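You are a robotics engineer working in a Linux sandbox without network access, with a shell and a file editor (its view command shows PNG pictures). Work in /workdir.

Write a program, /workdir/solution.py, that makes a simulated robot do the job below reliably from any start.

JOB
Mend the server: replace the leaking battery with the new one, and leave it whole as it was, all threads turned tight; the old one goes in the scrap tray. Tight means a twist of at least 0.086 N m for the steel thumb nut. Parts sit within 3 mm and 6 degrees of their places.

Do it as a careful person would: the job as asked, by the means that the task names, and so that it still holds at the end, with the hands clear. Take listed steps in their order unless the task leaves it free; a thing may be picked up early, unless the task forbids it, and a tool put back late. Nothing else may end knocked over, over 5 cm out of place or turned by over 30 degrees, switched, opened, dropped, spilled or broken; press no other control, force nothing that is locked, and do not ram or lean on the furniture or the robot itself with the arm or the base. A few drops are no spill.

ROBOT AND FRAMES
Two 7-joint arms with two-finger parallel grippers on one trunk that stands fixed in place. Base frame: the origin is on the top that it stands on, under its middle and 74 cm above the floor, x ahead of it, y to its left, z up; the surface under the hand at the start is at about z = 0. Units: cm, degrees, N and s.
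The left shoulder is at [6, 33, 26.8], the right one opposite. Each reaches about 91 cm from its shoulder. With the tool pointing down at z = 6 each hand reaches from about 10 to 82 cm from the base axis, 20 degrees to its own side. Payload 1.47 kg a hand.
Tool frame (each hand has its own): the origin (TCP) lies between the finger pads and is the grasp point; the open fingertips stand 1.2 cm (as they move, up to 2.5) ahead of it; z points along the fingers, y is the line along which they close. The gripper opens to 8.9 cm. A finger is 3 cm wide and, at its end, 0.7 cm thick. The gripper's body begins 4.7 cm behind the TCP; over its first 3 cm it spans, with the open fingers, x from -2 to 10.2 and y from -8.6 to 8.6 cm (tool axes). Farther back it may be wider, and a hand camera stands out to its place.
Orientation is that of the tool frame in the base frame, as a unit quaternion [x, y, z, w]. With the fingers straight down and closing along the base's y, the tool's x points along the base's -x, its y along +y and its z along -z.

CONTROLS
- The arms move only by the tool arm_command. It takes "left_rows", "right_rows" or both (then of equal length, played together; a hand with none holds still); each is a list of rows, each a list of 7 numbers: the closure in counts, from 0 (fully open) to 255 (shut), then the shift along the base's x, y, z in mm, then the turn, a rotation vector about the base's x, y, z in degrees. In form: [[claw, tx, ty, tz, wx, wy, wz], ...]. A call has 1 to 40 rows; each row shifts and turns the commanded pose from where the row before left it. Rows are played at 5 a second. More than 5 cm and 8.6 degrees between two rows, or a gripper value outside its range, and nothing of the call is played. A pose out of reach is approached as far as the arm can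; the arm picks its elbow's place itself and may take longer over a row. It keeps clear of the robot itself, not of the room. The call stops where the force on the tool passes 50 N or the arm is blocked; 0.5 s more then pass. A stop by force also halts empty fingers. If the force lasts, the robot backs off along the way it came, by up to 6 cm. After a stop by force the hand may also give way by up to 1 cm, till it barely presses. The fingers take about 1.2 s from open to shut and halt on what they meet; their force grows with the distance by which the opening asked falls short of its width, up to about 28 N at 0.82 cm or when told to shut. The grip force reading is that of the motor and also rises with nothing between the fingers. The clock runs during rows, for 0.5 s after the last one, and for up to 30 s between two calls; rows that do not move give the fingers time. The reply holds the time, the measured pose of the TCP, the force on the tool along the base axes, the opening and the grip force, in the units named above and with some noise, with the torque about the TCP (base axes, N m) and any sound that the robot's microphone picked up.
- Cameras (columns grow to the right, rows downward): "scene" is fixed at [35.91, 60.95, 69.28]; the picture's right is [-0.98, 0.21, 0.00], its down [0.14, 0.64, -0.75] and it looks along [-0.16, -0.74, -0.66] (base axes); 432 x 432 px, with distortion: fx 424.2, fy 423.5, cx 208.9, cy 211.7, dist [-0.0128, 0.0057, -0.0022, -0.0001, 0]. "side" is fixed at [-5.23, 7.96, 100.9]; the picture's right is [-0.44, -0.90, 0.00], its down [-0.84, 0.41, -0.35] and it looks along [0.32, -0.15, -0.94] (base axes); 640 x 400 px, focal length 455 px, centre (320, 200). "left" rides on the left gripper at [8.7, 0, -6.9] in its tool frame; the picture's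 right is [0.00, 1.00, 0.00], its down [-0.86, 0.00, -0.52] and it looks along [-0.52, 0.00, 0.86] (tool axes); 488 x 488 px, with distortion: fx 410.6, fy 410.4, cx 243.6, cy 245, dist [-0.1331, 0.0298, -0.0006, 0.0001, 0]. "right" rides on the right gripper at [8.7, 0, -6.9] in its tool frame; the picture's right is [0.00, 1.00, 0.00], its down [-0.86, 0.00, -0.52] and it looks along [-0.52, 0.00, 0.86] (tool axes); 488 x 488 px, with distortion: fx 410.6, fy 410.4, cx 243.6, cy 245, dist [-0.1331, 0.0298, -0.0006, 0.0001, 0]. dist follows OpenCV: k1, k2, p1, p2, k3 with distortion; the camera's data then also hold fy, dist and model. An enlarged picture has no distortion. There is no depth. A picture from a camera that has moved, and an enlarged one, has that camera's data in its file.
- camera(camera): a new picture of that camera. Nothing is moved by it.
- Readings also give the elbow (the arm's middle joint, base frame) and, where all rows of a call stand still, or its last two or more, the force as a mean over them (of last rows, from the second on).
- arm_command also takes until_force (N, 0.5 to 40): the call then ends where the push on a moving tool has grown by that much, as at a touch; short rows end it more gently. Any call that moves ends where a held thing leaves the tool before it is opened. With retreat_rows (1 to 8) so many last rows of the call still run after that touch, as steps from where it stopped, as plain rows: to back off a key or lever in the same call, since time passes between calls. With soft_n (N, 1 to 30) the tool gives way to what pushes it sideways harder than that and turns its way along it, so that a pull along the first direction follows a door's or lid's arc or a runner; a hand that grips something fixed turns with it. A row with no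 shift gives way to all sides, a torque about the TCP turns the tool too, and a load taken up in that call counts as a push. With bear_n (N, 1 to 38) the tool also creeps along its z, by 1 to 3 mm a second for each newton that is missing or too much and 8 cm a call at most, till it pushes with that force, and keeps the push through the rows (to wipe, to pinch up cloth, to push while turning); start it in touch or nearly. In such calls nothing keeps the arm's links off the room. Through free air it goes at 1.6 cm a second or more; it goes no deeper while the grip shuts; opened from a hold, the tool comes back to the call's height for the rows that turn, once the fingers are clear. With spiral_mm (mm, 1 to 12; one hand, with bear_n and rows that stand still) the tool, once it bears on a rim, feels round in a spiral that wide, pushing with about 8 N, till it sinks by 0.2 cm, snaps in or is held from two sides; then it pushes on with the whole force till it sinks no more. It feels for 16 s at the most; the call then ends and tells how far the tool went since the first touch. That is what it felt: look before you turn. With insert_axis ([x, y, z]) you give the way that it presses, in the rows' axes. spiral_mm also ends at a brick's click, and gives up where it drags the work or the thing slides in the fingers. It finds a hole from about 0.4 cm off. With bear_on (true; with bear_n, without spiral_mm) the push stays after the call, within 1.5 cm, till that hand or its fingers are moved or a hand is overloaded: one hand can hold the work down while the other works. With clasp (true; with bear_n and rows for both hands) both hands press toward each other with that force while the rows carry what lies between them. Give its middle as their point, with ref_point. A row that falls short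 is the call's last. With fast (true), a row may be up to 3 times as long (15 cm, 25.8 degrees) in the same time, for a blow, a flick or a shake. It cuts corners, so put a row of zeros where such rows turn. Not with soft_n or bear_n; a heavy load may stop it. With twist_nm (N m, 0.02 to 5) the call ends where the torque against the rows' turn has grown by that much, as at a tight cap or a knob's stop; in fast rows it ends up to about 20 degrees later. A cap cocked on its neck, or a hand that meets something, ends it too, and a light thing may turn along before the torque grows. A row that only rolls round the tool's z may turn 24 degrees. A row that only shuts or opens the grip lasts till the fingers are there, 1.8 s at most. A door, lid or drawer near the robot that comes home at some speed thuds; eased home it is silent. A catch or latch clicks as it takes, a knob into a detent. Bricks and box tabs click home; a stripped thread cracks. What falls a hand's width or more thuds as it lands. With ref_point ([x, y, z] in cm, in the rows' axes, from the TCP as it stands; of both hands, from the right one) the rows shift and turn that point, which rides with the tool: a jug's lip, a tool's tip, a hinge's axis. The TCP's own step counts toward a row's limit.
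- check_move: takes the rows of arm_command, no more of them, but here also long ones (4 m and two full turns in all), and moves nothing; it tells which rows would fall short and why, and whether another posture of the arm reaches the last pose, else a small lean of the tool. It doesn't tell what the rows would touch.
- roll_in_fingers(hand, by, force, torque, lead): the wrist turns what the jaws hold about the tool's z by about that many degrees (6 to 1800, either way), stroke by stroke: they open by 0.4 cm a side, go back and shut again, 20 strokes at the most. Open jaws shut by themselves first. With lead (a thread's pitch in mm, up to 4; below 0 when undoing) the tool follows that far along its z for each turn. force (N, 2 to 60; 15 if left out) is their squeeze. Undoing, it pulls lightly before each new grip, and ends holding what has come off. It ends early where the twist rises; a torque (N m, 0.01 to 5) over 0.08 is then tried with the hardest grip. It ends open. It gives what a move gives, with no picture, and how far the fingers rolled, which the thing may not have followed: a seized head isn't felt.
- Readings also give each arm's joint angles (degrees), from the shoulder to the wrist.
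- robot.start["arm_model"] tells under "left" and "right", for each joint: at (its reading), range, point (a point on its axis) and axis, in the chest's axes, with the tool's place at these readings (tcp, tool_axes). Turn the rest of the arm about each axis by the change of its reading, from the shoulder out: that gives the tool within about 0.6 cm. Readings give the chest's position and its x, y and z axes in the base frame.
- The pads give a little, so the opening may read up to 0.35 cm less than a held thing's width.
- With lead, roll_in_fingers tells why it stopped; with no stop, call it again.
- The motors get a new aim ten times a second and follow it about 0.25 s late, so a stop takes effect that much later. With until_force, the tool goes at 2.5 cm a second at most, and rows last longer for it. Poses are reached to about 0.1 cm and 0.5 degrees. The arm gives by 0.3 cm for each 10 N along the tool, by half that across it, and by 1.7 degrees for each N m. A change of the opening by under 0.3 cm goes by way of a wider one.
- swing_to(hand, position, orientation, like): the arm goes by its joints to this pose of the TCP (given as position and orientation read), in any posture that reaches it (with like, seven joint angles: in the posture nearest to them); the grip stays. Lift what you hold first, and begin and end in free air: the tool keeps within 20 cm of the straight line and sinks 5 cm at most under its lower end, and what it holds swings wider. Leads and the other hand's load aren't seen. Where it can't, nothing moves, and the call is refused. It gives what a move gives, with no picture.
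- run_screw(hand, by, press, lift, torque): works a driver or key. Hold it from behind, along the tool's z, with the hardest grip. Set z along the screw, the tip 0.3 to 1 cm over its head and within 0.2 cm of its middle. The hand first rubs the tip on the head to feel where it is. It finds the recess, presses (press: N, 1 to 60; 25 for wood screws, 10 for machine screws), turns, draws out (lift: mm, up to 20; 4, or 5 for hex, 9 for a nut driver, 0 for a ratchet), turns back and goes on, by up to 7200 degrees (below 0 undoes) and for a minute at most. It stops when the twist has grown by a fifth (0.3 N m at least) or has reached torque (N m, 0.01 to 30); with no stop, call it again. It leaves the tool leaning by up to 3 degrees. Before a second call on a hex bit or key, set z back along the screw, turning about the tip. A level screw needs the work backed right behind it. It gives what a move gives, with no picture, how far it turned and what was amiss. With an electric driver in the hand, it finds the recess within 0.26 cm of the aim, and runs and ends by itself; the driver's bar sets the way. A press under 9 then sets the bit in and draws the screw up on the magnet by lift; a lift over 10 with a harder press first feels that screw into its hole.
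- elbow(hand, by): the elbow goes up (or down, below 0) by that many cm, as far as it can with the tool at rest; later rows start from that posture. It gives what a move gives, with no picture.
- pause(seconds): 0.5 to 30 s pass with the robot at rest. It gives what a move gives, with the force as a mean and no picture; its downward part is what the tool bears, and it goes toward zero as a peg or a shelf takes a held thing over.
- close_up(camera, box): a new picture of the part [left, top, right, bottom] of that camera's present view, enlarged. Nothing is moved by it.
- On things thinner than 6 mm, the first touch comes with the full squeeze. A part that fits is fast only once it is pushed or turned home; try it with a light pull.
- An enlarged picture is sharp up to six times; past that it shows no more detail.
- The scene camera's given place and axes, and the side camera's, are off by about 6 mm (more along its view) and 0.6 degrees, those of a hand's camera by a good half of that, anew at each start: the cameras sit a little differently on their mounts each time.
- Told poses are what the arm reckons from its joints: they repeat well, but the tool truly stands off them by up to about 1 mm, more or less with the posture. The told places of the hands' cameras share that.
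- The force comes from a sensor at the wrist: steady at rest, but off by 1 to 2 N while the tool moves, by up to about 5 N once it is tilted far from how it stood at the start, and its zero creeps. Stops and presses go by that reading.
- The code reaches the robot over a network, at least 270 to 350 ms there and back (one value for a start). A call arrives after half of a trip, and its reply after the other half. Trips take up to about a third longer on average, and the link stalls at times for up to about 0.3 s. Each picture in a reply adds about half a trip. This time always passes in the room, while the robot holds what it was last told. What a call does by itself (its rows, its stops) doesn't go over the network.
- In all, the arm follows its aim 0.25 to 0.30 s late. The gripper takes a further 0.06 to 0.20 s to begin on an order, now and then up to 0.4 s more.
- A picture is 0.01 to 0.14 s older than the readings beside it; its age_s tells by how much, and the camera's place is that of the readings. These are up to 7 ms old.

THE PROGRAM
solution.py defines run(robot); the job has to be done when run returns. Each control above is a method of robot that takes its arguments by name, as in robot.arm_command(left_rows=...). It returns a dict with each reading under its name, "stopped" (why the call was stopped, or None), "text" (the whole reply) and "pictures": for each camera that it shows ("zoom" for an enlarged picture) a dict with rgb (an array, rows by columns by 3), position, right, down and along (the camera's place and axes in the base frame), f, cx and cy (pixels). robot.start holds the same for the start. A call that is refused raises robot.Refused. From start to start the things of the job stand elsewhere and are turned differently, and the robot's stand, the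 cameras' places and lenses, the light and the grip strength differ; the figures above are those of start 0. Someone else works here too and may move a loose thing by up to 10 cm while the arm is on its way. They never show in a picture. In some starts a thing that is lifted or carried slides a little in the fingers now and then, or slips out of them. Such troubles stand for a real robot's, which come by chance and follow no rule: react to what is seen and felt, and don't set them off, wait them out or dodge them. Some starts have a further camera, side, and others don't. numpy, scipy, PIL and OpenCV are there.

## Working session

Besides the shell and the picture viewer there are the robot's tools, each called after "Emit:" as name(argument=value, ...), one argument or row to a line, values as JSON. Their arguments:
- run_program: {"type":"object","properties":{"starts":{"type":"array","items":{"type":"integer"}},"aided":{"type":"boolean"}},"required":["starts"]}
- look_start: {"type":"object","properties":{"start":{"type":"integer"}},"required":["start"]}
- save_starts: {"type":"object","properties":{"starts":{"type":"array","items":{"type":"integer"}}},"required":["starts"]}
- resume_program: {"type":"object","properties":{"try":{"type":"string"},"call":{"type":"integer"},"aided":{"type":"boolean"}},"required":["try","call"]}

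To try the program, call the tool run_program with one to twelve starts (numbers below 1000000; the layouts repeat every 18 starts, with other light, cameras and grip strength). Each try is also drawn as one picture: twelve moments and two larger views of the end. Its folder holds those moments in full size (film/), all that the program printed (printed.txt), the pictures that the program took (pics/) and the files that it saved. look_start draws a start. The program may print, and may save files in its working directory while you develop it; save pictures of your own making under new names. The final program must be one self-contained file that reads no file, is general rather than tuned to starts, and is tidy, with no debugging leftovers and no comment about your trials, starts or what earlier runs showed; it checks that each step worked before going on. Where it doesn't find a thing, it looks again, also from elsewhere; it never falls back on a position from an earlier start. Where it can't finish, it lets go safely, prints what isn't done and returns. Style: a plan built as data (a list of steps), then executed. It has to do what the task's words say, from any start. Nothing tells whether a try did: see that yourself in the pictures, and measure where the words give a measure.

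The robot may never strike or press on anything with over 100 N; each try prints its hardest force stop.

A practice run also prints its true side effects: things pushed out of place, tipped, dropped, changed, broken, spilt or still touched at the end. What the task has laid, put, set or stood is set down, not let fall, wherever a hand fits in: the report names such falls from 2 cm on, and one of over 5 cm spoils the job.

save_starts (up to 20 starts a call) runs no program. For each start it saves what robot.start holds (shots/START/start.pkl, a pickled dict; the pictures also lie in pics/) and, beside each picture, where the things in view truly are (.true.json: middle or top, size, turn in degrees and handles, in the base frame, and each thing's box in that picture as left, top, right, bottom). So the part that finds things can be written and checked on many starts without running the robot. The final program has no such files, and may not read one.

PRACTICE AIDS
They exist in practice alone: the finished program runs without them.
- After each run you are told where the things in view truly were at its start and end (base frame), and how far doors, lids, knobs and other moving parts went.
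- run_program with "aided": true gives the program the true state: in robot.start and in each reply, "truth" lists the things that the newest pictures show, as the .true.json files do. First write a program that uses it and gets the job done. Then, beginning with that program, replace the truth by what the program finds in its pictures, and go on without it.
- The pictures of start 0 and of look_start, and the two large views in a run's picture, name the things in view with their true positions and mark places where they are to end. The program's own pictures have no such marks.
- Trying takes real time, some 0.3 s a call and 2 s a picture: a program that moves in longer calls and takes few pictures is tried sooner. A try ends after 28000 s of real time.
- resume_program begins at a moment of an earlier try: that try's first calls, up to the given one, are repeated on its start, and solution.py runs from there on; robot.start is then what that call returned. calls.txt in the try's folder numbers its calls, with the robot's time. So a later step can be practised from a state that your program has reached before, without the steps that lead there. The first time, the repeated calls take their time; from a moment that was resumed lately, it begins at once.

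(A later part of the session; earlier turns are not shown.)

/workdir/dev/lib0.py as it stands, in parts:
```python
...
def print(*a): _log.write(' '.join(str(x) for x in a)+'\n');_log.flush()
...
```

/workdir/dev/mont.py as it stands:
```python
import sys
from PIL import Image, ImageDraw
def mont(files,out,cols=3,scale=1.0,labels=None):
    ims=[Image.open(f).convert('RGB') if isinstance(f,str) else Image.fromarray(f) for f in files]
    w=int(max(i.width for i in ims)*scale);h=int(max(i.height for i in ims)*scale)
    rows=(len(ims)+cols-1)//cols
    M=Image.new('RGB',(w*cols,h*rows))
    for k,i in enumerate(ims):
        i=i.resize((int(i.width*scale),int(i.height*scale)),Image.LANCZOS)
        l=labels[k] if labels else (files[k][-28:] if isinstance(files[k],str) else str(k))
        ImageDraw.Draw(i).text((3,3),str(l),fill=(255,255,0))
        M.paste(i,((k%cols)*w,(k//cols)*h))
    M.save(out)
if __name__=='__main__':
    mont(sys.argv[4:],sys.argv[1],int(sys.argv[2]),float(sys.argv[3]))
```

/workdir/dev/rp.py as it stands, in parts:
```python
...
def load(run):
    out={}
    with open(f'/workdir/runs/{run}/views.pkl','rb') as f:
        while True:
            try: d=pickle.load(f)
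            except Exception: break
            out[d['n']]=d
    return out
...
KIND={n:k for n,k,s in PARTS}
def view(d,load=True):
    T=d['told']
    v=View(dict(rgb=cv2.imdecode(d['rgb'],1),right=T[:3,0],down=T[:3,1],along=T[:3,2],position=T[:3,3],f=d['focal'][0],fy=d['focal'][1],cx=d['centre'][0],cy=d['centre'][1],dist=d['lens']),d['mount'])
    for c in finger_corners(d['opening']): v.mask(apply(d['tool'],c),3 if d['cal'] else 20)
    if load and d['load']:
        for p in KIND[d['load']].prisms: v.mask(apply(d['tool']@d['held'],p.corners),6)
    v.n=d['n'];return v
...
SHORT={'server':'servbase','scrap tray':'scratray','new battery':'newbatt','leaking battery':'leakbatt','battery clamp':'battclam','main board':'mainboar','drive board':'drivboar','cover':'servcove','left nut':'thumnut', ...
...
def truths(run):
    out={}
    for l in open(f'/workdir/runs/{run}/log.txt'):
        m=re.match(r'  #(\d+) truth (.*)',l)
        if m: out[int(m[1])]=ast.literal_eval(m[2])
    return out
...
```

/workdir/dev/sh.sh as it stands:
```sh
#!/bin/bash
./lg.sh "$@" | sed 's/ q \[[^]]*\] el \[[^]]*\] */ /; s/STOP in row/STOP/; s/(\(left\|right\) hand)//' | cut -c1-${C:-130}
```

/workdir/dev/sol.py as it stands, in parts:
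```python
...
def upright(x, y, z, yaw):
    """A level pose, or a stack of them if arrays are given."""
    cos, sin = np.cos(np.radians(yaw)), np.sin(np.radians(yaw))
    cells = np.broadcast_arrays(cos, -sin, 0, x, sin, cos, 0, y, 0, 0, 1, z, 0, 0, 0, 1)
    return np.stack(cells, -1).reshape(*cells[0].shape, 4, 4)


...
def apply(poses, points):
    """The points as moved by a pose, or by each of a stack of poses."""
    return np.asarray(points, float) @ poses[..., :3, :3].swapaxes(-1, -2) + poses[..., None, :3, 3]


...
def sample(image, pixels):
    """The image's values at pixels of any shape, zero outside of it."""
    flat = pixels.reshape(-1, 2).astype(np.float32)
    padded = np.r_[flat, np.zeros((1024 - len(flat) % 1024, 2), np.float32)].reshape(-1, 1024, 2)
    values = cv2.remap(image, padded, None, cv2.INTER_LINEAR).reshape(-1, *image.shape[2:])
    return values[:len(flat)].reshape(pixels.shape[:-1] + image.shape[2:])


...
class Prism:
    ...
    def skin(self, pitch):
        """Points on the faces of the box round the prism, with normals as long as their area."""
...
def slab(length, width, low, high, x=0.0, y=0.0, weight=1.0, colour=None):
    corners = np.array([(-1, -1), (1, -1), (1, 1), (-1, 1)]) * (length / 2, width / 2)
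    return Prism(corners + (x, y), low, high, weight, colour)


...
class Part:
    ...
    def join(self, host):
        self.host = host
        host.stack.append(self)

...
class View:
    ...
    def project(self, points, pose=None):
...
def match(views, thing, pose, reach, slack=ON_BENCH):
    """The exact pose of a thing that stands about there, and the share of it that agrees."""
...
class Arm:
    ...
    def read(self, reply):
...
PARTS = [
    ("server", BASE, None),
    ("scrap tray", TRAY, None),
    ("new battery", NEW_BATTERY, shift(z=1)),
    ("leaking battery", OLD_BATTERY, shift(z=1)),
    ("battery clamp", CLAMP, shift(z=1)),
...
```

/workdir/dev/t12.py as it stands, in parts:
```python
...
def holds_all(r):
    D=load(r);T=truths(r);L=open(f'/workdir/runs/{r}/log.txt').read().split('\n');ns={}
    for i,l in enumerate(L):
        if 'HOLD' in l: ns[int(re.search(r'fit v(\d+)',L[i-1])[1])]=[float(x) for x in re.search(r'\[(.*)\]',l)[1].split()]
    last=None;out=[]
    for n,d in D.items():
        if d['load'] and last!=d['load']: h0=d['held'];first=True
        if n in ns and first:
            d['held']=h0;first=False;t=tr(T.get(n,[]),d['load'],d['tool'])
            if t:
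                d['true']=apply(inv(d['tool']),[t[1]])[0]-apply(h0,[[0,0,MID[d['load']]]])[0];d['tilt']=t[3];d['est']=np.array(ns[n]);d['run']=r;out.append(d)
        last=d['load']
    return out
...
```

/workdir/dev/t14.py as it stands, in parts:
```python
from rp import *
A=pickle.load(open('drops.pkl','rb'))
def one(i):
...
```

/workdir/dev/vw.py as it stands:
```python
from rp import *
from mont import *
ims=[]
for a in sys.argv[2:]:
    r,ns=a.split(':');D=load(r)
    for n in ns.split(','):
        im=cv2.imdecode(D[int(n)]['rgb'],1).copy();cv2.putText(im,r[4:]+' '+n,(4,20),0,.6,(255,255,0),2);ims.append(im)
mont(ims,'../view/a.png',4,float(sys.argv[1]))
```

```bash
cd /workdir/dev; sed -i 's/^PARKED = .*/PARKED = np.array([60, -8, 0, 22, 0, 30, 0])/' src/4_arm.py; python vw.py 0.6 023_start47:271,294 023_start21:355,370 023_start30:472,483 023_start22:300,324; grep "#370 truth" ../runs/023_start21/log.txt | grep -o "('leakbatt[^)]*)"; W=400 C=150 ./sh.sh 023_start22 296 328 'sightings|colour_share|truth|  #'; grep -B3 "cannot reach" ../runs/023_start22/log.txt | sed 's/row [0-9, ]* (/(/' | cut -c1-230; grep -B6 "sticks" ../runs/023_start35/log.txt ../runs/023_start10/log.txt -h | grep -v truth | cut -c1-170; cat ../runs/023_start21/printed.txt | head -5 | cut -c1-200; ls ../runs/023_start21
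```

```text
('leakbatt', [37.0, 13.0, 1.0], -108.0, 180)
 > calibrate battery clamp
 = fit v303 P7 <36.58 -11.63 0.00 y-38.7 t0.0,0.0> -> (<36.45 -11.98 0.39 y-38.1 t-0.0,-0.0> 0.52) 
 = fit v307 P7 <36.63 -11.96 0.00 y-34.3 t0.0,0.0> -> (<36.74 -11.95 0.11 y-34.0 t0.0,0.0> 0.56) 
 = fit v311 P7 <36.78 -11.75 0.00 y-38.9 t0.0,0.0> -> (<36.45 -11.90 0.40 y-38.0 t0.0,-0.0> 0.50) 
 = fit v315 P7 <36.79 -11.74 0.00 y-37.8 t0.0,0.0> -> (<36.75 -11.72 0.15 y-37.4 t0.0,-0.0> 0.42) 
 = fit v319 P7 <36.73 -12.03 0.00 y-35.3 t0.0,0.0> -> (<36.82 -12.00 0.13 y-35.2 t0.0,-0.0> 0.41) 
 = fit v323 P7 <36.30 -11.72 0.00 y-36.5 t0.0,0.0> -> (<36.30 -11.83 0.10 y-36.9 t0.0,-0.0> 0.34) 
 = fit v327 P7 <36.47 -11.65 0.00 y-38.0 t0.0,0.0> -> (<36.41 -11.73 0.13 y-38.6 t0.0,-0.0> 0.55) 
 = fit v303,307,311,315,319,323,327 P7 <36.58 -11.91 0.00 y-38.6 t0.0,0.0> -> (<36.65 -11.88 0.00 y-36.2 t0.1,-0.1> 0.33) 
!! SETBACK the views of the battery clamp do not agree
 > recover
 > calibrate new battery
 > inspect new battery <9.37 -18.70 3.37 y11.5 T180.0>
  #554 CHECK right hand would fall short: (row 24: the arm would meet the robot's body; short by 1.5 cm and 0.0 degrees; another posture of the arm reaches the last pose)
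!! SETBACK the right arm cannot reach there
--
 = fit v730 P2 <46.96 5.37 3.45 y152.4 T90.2> -> (<47.00 5.29 3.44 y156.0 T90.2> 0.73) 
 > grasp new battery G3.7
  #731 CHECK right hand would fall short: (row 5: joint 1 at its end (1 is at the shoulder); short by 0.1 cm and 8.0 degrees; no clear posture reaches the last pose from here; it does with the tool turned by [7.0, -13.0, 0.0] degr
!! SETBACK the right arm cannot reach there
  #208 t352 arm_c r 4 {'until_force': 6.0} <22.20 28.85 11.13 y117.5 T179.7> w 3.6 F [0.0, -0.3, 0.0] Tz 0.0 q [50, 46, 37, 78, -29, 66, -27] el [19, -13, 44]  
  #209 t353 arm_c r 1  <22.22 28.87 11.18 y117.5 T179.7> w 2.2 F [0.1, -0.2, 0.1] Tz -0.01 q [50, 46, 37, 78, -29, 66, -27] el [19, -13, 44]  
  #211 t355 arm_c r 8 {'until_force': 5} <22.19 28.86 11.16 y117.5 T179.7> w 2.2 F [0.0, 1.1, -0.2] Tz 0.0 q [50, 46, 37, 78, -29, 66, -27] el [19, -13, 44] STOP in row 3
  #212 t356 arm_c r 1 {'until_force': 6.0} <22.18 28.85 11.16 y117.3 T179.6> w 2.2 F [-0.6, -2.6, -0.2] Tz -0.01 q [50, 46, 37, 79, -29, 65, -26] el [19, -13, 44]  
 = lifts -> False 
!! SETBACK the left nut sticks
--
  #226 t376 arm_c r 4 {'until_force': 6.0} <22.14 28.84 11.06 y118.4 T179.5> w 3.53 F [0.0, -0.1, -0.1] Tz -0.02 q [50, 46, 37, 79, -29, 65, -28] el [19, -13, 44]  
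  #227 t377 arm_c r 1  <22.16 28.85 11.09 y118.9 T179.7> w 2.2 F [0.6, 0.4, 0.2] Tz -0.02 q [50, 46, 37, 79, -29, 65, -28] el [19, -13, 44]  
  #229 t379 arm_c r 8 {'until_force': 5} <22.13 28.83 11.24 y118.9 T179.7> w 2.2 F [0.0, 0.3, -0.1] Tz 0.0 q [50, 46, 37, 79, -29, 65, -28] el [19, -13, 44] STOP in row 3
  #230 t380 arm_c r 2 {'until_force': 6.0} <22.11 28.93 11.10 y118.4 T179.7> w 2.2 F [0.0, -1.1, 2.3] Tz -0.02 q [50, 46, 37, 78, -29, 65, -28] el [19, -12, 44]  
 = lifts -> False 
!! SETBACK the left nut sticks
--
  #180 t320 arm_c l 4 {'until_force': 6.0} <28.99 -19.20 11.04 y-11.4 T179.9> w 3.6 F [-0.8, 0.2, 0.3] Tz -0.02 q [119, 52, -70, 98, 52, 69, 24] el [-1, 10, 44]  
  #181 t322 arm_c l 1  <28.95 -19.24 11.06 y-10.8 T179.9> w 2.16 F [-0.9, -0.6, 0.3] Tz -0.03 q [119, 52, -70, 98, 52, 69, 24] el [-1, 10, 43]  
  #183 t324 arm_c l 8 {'until_force': 5} <28.98 -19.19 11.13 y-10.8 T179.8> w 2.12 F [-0.5, 1.0, -0.2] Tz -0.01 q [119, 52, -70, 98, 52, 69, 24] el [-1, 10, 44] STOP in r
  #184 t325 arm_c l 1 {'until_force': 6.0} <28.99 -19.21 11.10 y-11.1 T179.5> w 2.12 F [-1.4, 3.5, 0.8] Tz -0.02 q [118, 52, -69, 98, 52, 70, 24] el [-1, 10, 44]  
 = lifts -> False 
!! SETBACK the left nut sticks
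Stopped: the leaking battery is not where it was. Not done: put the leaking battery in the scrap tray; put in the new battery.
setbacks: ['#261 the battery clamp slipped (injected)', '#333 the leaking battery slipped (injected)', '#370 the leaking battery is not where it was', '#443 the leaking battery is not where it was', '
bench.pkl
bench0.pkl
calls.txt
film
film.png
log.txt
pics
printed.txt
solution.py
views.pklTraceback (most recent call last):
  File "/workdir/dev/vw.py", line 7, in <module>
    im=cv2.imdecode(D[int(n)]['rgb'],1).copy();cv2.putText(im,r[4:]+' '+n,(4,20),0,.6,(255,255,0),2);ims.append(im)
                    ~^^^^^^^^
KeyError: 300
```

View /workdir/view/a.png

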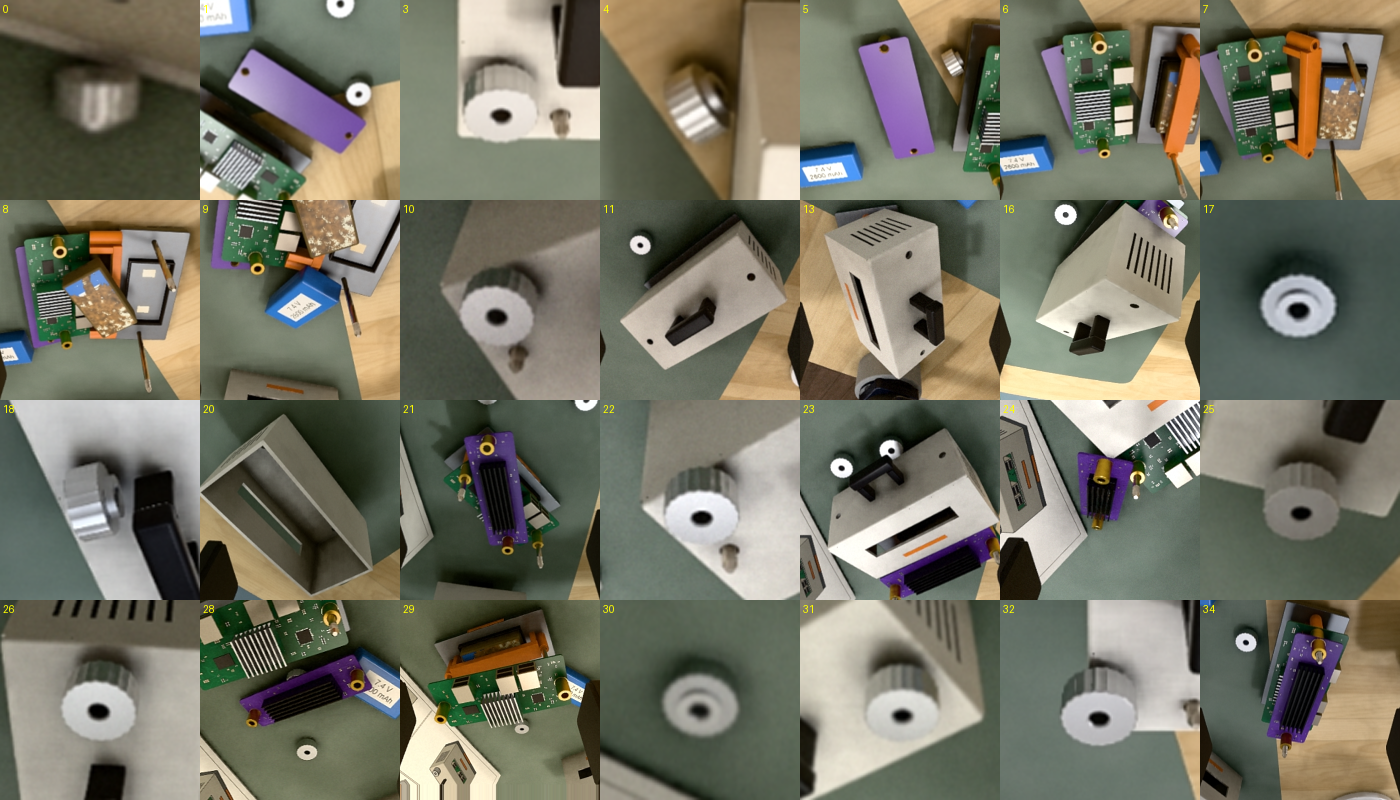

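```bash
cd /workdir/dev; grep -n "^PARKED" src/4_arm.py; python vw.py 0.6 023_start47:271,294 023_start21:355,370 023_start30:472,483 023_start22:303,323
```

```text
11:PARKED = np.array([60, -8, 0, 22, 0, 30, 0])
```

View /workdir/view/a.png

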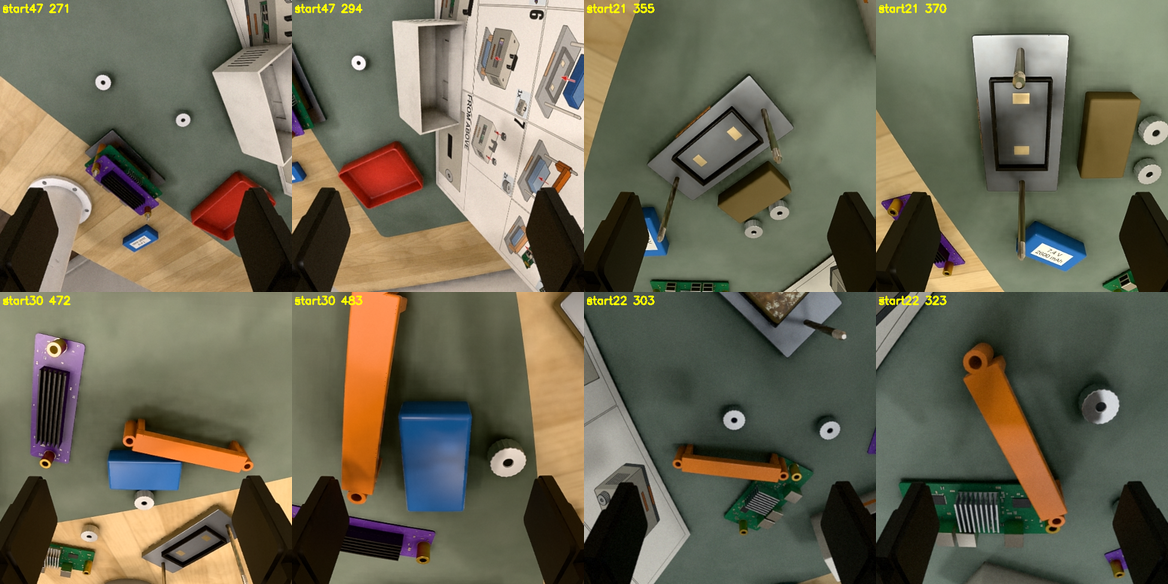

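```bash
cd /workdir/dev; cat > t18.py <<'E'
from rp import *
import os
def zooms(r):
    out={}
    with open(f'../runs/{r}/zooms.pkl','rb') as f:
        while True:
            try: n,p=pickle.load(f)
            except Exception: break
            p['rgb']=cv2.imdecode(p['rgb'],1);out[n]=p
    return out
if __name__=='__main__':
    ims=[];lab=[]
    for r,ks in (('33',(0,2)),('19',(0,4,8)),('20',(0,4,5,6)),('35',(0,4,5)),('7',(0,4,5,6)),('10',(4,6))):
        Z=zooms('023_start'+r);N=sorted(Z)
        for k in ks:
            if k<len(N): ims.append(cv2.resize(Z[N[k]]['rgb'][84:404,84:404],(230,230),interpolation=cv2.INTER_AREA));lab.append(r+':%d'%N[k])
    mont(ims,'../view/a.png',6,1,lab)
E
python t18.py; for r in 33 19 20 7; do grep "= run\|SETBACK" ../runs/023_start$r/log.txt | head -11 | cut -c8-62 | tr '\n' '|'; echo; done
```

```text
ACK the left nut slipped (injected)|-> (<22.73 -15.89 7.83 y150.0 t0.0,0.0> 0.47) (4.1s)|-> (<22.73 -15.89 7.83 y-176.5 t0.0,-0.0> 0.46) (3.0s)|-> (<42.17 -10.81 0.02 y35.7 t0.0,-0.0> 0.33) (3.9s)|-> (<40.28 -16.67 0.01 y80.1 t0.0,0.0> 0.19) (3.8s)|-> (<39.69 -22.51 0.01 y172.7 t-0.0,0.0> 0.25) (3.8s)|-> (<39.87 -21.49 0.01 y52.5 t-0.0,-0.0> 0.24) (2.9s)|-> (<23.15 -15.90 7.82 y-176.5 t-0.0,-0.0> 0.32) (14.5s|-> (<22.74 -15.91 7.84 y-94.0 t0.0,-0.0> 0.42) (4.4s)|-> (<43.91 1.00 0.01 y-156.5 t-0.0,0.0> 0.17) (13.5s)|-> (<44.38 1.01 1.09 y-103.7 T90.0> 0.26) (4.1s)|
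ACK the left nut slipped (injected)|-> (<46.15 24.02 0.01 y-134.2 t0.0,-0.0> 0.25) (3.7s)|-> (<27.30 16.97 7.81 y-93.2 t-0.0,-0.0> 0.24) (3.8s)|-> (<27.69 16.57 7.80 y56.3 t-0.0,0.0> 0.17) (3.7s)|-> (<34.19 23.77 7.82 y-125.1 t-0.0,0.0> 0.16) (3.7s)|-> (<33.69 23.66 7.81 y58.7 t0.0,-0.0> 0.12) (3.6s)|-> (<46.10 5.31 0.00 y-137.8 t-0.0,0.0> 0.26) (10.5s)|-> (<46.68 7.00 0.01 y35.7 t0.0,-0.0> 0.23) (4.8s)|-> (<46.00 26.18 0.01 y-153.1 t-0.0,-0.0> 0.24) (11.6s)|-> (<26.81 17.07 7.80 y177.1 t-0.0,0.0> 0.23) (10.7s)|-> (<26.81 17.02 7.81 y-132.8 t0.0,-0.0> 0.23) (4.5s)|
ACK the left nut slipped (injected)|-> (<20.65 1.00 0.02 y-144.1 t0.0,-0.0> 0.70) (4.0s)|-> (<20.66 1.01 0.01 y68.2 t0.0,-0.0> 0.72) (3.9s)|ACK the right nut slipped (injected)|-> (<21.33 14.43 7.81 y-138.8 t0.0,0.0> 0.16) (4.8s)|-> (<22.00 12.81 7.81 y-142.7 t-0.0,0.0> 0.10) (4.6s)|-> (<14.65 10.61 7.81 y-54.7 t-0.0,0.0> 0.09) (4.4s)|-> (<14.15 8.01 7.81 y36.6 t-0.0,-0.0> 0.14) (4.2s)|-> (<20.70 15.23 7.81 y-50.4 t-0.0,0.0> 0.11) (4.3s)|-> (<20.61 15.35 7.81 y-50.2 t-0.0,0.0> 0.11) (4.2s)|-> (<47.94 -6.84 0.01 y-25.5 t0.0,0.0> 0.22) (13.3s)|
ACK the left nut slipped (injected)|-> (<33.15 18.70 7.82 y60.2 t0.0,0.0> 0.70) (4.3s)|-> (<33.16 18.71 7.85 y-49.0 t0.0,-0.0> 0.61) (4.1s)|ACK the right nut slipped (injected)|-> (<24.52 9.25 0.01 y-15.7 t0.0,-0.0> 0.53) (4.9s)|-> (<24.54 9.37 0.04 y-166.5 t-0.0,-0.0> 0.40) (4.1s)|-> (<31.87 18.27 7.81 y114.5 t-0.0,0.0> 0.14) (4.6s)|-> (<29.49 19.73 7.81 y68.8 t-0.0,-0.0> 0.15) (4.3s)|-> (<24.32 12.63 7.81 y126.2 t0.0,-0.0> 0.13) (4.5s)|-> (<24.53 9.26 0.02 y-11.0 t0.0,-0.0> 0.46) (4.4s)|-> (<24.45 9.35 0.02 y-89.3 t0.0,-0.0> 0.53) (12.0s)|
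```

View /workdir/view/a.png

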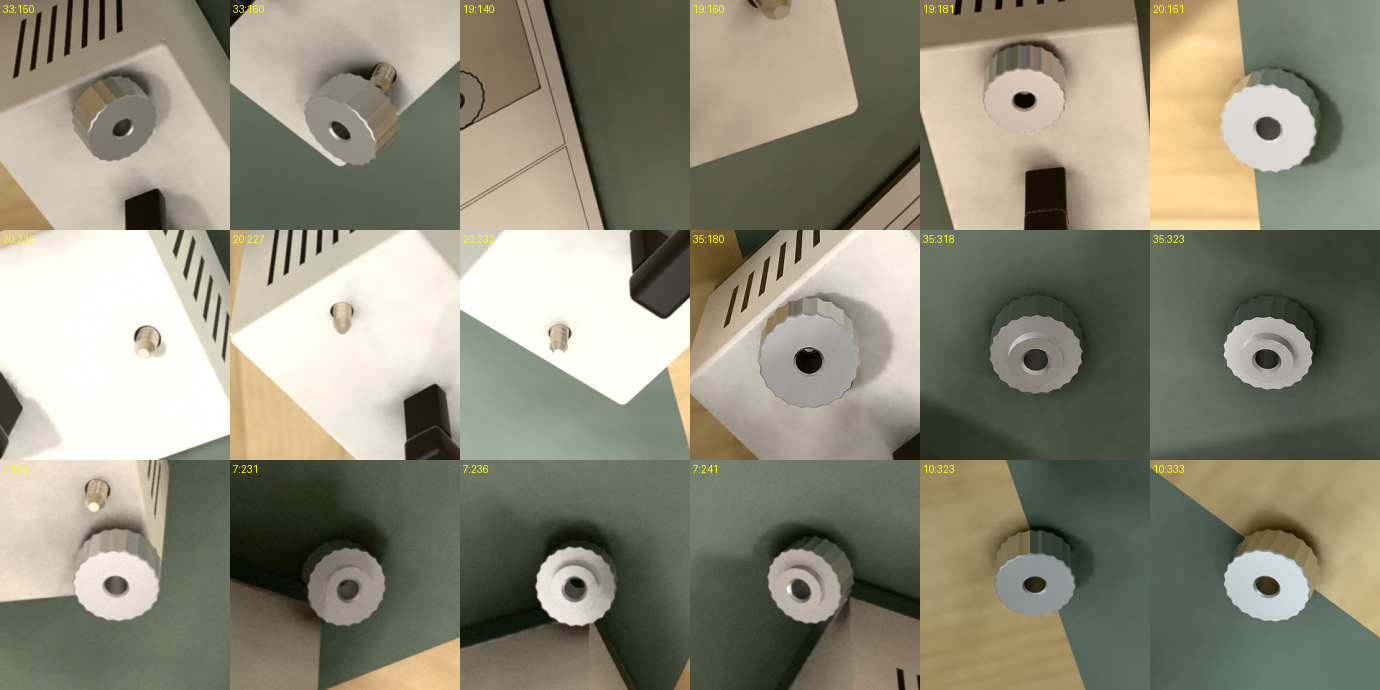

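```bash
cd /workdir/dev; cat > t13.py <<'E'
# drop dataset: far views, close views (+zooms), truth
from rp import *
from t18 import zooms
import os
def drops(r):
    L=open(f'/workdir/runs/{r}/log.txt').read().split('\n');D=load(r);T=truths(r);out=[];n=0;cur=None
    Z=zooms(r) if os.path.exists(f'../runs/{r}/zooms.pkl') else {}
    for l in L:
        m=re.match(r'  #(\d+)',l)
        if m: n=int(m[1])
        m=re.match(r'DROP (.*) <| > find (.*)',l)
        if m and not (cur and m[2]==cur['name']) and m[2] not in ('server','scrap tray'): cur=dict(run=r,name=m[1] or m[2],all=[],truth=[],groups=[]);out.append(cur)
        elif l.startswith(('== STEP',' = choose',' > grasp')): cur=None
        elif cur is not None and ' truth ' in l and n in D: cur['all'].append(n);cur['truth']+=T[n]
        elif cur is not None and l.startswith(' = views_round') and '-> v' in l: cur['groups'].append([int(a) for a in l.split('-> v')[1].split()[0].split(',')])
    res=[]
    for c in out:
        G=c.pop('groups') or [c['all'][:4],c['all'][4:8] if r[:3]=='021' else []]
        if not G[0]: continue
        c['far']=[D[n] for n in G[0]];P=c['far'][0]['parts']
        others=[p[0] if not p[1] else P['server'][0]@dict((a,s) for a,_,s in PARTS)[k] for k,p in P.items() if k!=c['name'] and KIND[k] is KIND[c['name']]]
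        t=[t for t in c['truth'] if t[0]==SHORT[c['name']] and all(norm(o[:2,3]-t[1][:2])>1 for o in others)]
        if not t: continue
        c['truth']=t[0];c['close']=[];c['zoom']=[]
        for g in G[1:]:
            if g and norm(D[g[0]]['parts'][c['name']][0][:2,3]-t[0][1][:2])<(2.5 if 'nut' in c['name'] else 6) and D[g[0]]['tool'][2,3]<26:
                c['close']=[D[n] for n in g];c['zoom']=[dict(Z[n],rgb=cv2.imencode('.png',Z[n]['rgb'])[1]) for n in g if n in Z];break
        res.append(c)
    return res
if __name__=='__main__':
    A=[c for r in sorted(os.listdir('../runs')) if r[:3] in sys.argv[1:] for c in drops(r)]
    pickle.dump(A,open('drops.pkl','wb'))
    print(' '.join('%d:%s/%d%d/%d'%(i,c['name'].replace(' ','')[:2]+c['name'][-3:],len(c['close']),len(c['zoom']),c['truth'][3]) for i,c in enumerate(A)))
E
python t13.py 020 021 023; python - <<'E'
from rp import *
A=pickle.load(open('drops.pkl','rb'))
def gwl(v,pts):
    r,g,b=np.log(sample(cv2.GaussianBlur(v.rgb,(0,0),1.2),v.project(pts))+10).T
    return np.c_[g-(r+b)/2,(r-b)/2,(r+g+b)/3]
for i,c in enumerate(A):
    if c['name']=='leaking battery':
        T=c['truth'];P=upright(*T[1],T[2]);print(i,c['run'],T)
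        if T[3] not in (0,180,4): continue
        sk=slab(6.8,3.6,-.9,.9).skin(.5);sk[:,:3]*=np.where(sk[:,3:]==0,.6,1)
        for d in c['far']+c['close']:
            v=view(d,False);eye=(inv(P)@v.pose)[:3,3];o=[]
            for ax in range(3):
                s=sk[(sk[:,3+ax]*eye[ax]>0)]
                if abs(eye[ax])/norm(eye)>.4 and (ax<2 or T[3]==180): o.append((ax,np.median(gwl(v,apply(P,s[:,:3])),0)))
            print('  ',*o)
ims=[];lab=[]
for i,c in enumerate(A):
    if 'nut' in c['name'] and 60<c['truth'][3]<120:
        for d in c['far']:
            v=view(d,False);u=v.project(np.array(c['truth'][1]));ims.append(cv2.resize(cv2.getRectSubPix(v.rgb.astype(np.uint8),(80,80),tuple(u.clip(-99,599))),(160,160),interpolation=cv2.INTER_CUBIC));lab.append(i)
mont(ims,'../view/a.png',8,1,lab)
E
```

```text
0:maard/00/0 1:lenut/00/90 2:drard/00/180 3:baamp/00/0 4:baamp/00/0 5:baamp/00/0 6:baamp/00/0 7:baamp/00/0 8:baamp/00/0 9:neery/00/0 10:maard/00/0 11:maard/00/0 12:lenut/40/0 13:rinut/40/90 14:drard/40/180 15:maard/40/8 16:baamp/40/46 17:leery/40/4 18:neery/40/25 19:lenut/40/0 20:cover/40/16 21:rinut/40/0 22:cover/40/40 23:lenut/40/0 24:rinut/40/0 25:cover/40/26 26:lenut/40/180 27:rinut/40/90 28:rinut/40/0 29:cover/40/180 30:drard/40/4 31:lenut/40/0 32:cover/40/78 33:drard/40/32 34:lenut/40/0 35:rinut/40/0 36:lenut/40/0 37:drard/40/12 38:maard/40/3 39:lenut/40/180 40:rinut/40/0 41:lenut/40/0 42:rinut/40/0 43:drard/40/0 44:lenut/44/0 45:rinut/44/0 46:maard/40/0 47:baamp/40/6 48:leery/40/0 49:neery/40/0 50:lenut/44/90 51:lenut/44/0 52:rinut/00/90 53:baamp/40/0 54:leery/00/180 55:leery/00/180 56:leery/00/180 57:leery/00/180 58:baamp/40/3 59:baamp/40/3 60:leery/40/0 61:leery/40/0 62:neery/40/0 63:neery/40/180 64:neery/40/90 65:neery/40/0 66:drard/40/0 67:baamp/40/0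 68:neery/40/180 69:lenut/33/27 70:lenut/44/0 71:rinut/44/180 72:rinut/44/90 73:rinut/44/0 74:cover/40/149 75:lenut/44/0 76:rinut/44/152
17 021_start36 ('leakbatt', [19.8, -5.6, 3.9], -89.0, 4)
  
   (0, array([0.47, 0.73, 3.53], dtype=float32))
   (1, array([0.4 , 0.65, 3.42], dtype=float32))
   (0, array([0.34, 0.61, 3.86], dtype=float32))
   (0, array([0.42, 0.71, 3.67], dtype=float32))
   (1, array([0.42, 0.68, 3.46], dtype=float32))
   (0, array([0.46, 0.73, 3.58], dtype=float32))
   (0, array([0.24, 0.5 , 4.12], dtype=float32)) (1, array([0.36, 0.65, 3.85], dtype=float32))
48 023_start18 ('leakbatt', [16.5, -2.5, 2.0], -121.0, 0)
  
   (0, array([0.21, 0.51, 3.35], dtype=float32))
   (1, array([0.34, 0.61, 3.2 ], dtype=float32))
  
   (0, array([0.38, 0.64, 3.4 ], dtype=float32))
   (1, array([0.34, 0.62, 3.18], dtype=float32))
   (0, array([0.18, 0.51, 3.14], dtype=float32))
   (1, array([0.37, 0.62, 3.54], dtype=float32))
54 023_start21 ('leakbatt', [37.0, 13.0, 1.0], -108.0, 180)
   (1, array([0.38, 0.55, 3.1 ], dtype=float32)) (2, array([0.17, 0.34, 4.6 ], dtype=float32))
   (0, array([0.46, 0.64, 3.36], dtype=float32)) (2, array([0.16, 0.32, 4.62], dtype=float32))
   (2, array([0.19, 0.36, 4.32], dtype=float32))
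   (2, array([0.16, 0.32, 4.78], dtype=float32))
55 023_start21 ('leakbatt', [37.0, 13.0, 1.0], -108.0, 180)
   (2, array([0.19, 0.33, 4.49], dtype=float32))
   (2, array([0.29, 0.45, 4.22], dtype=float32))
   (2, array([0.2 , 0.35, 4.44], dtype=float32))
   (1, array([0.4 , 0.53, 3.11], dtype=float32)) (2, array([0.18, 0.32, 4.55], dtype=float32))
56 023_start21 ('leakbatt', [37.0, 13.0, 1.0], -108.0, 180)
   (0, array([0.49, 0.65, 3.31], dtype=float32)) (2, array([0.19, 0.34, 4.57], dtype=float32))
   (2, array([0.2 , 0.34, 4.44], dtype=float32))
   (2, array([0.18, 0.31, 4.56], dtype=float32))
   (0, array([0.48, 0.62, 3.33], dtype=float32)) (2, array([0.19, 0.33, 4.55], dtype=float32))
57 023_start21 ('leakbatt', [37.0, 13.0, 1.0], -108.0, 180)
   (2, array([0.19, 0.33, 4.44], dtype=float32))
   (2, array([0.3 , 0.46, 4.11], dtype=float32))
   (2, array([0.2 , 0.35, 4.57], dtype=float32))
   (1, array([0.4 , 0.54, 3.13], dtype=float32)) (2, array([0.18, 0.32, 4.57], dtype=float32))
60 023_start22 ('leakbatt', [31.7, -34.2, 1.0], -148.0, 0)
  
   (1, array([0.33, 0.53, 3.08], dtype=float32))
  
  
   (1, array([0.32, 0.49, 3.26], dtype=float32))
   (1, array([0.32, 0.49, 3.15], dtype=float32))
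   (0, array([0.32, 0.49, 3.54], dtype=float32))
   (0, array([0.35, 0.52, 3.37], dtype=float32))
61 023_start22 ('leakbatt', [40.1, -58.1, 1.0], 120.0, 0)
  
  
  
   (0, array([0.32, 0.47, 3.59], dtype=float32))
   (0, array([0.4 , 0.56, 3.33], dtype=float32))
   (0, array([0.34, 0.59, 3.2 ], dtype=float32))
   (1, array([0.34, 0.57, 3.23], dtype=float32))
   (0, array([0.28, 0.44, 3.57], dtype=float32)) (1, array([0.35, 0.57, 3.22], dtype=float32))
```

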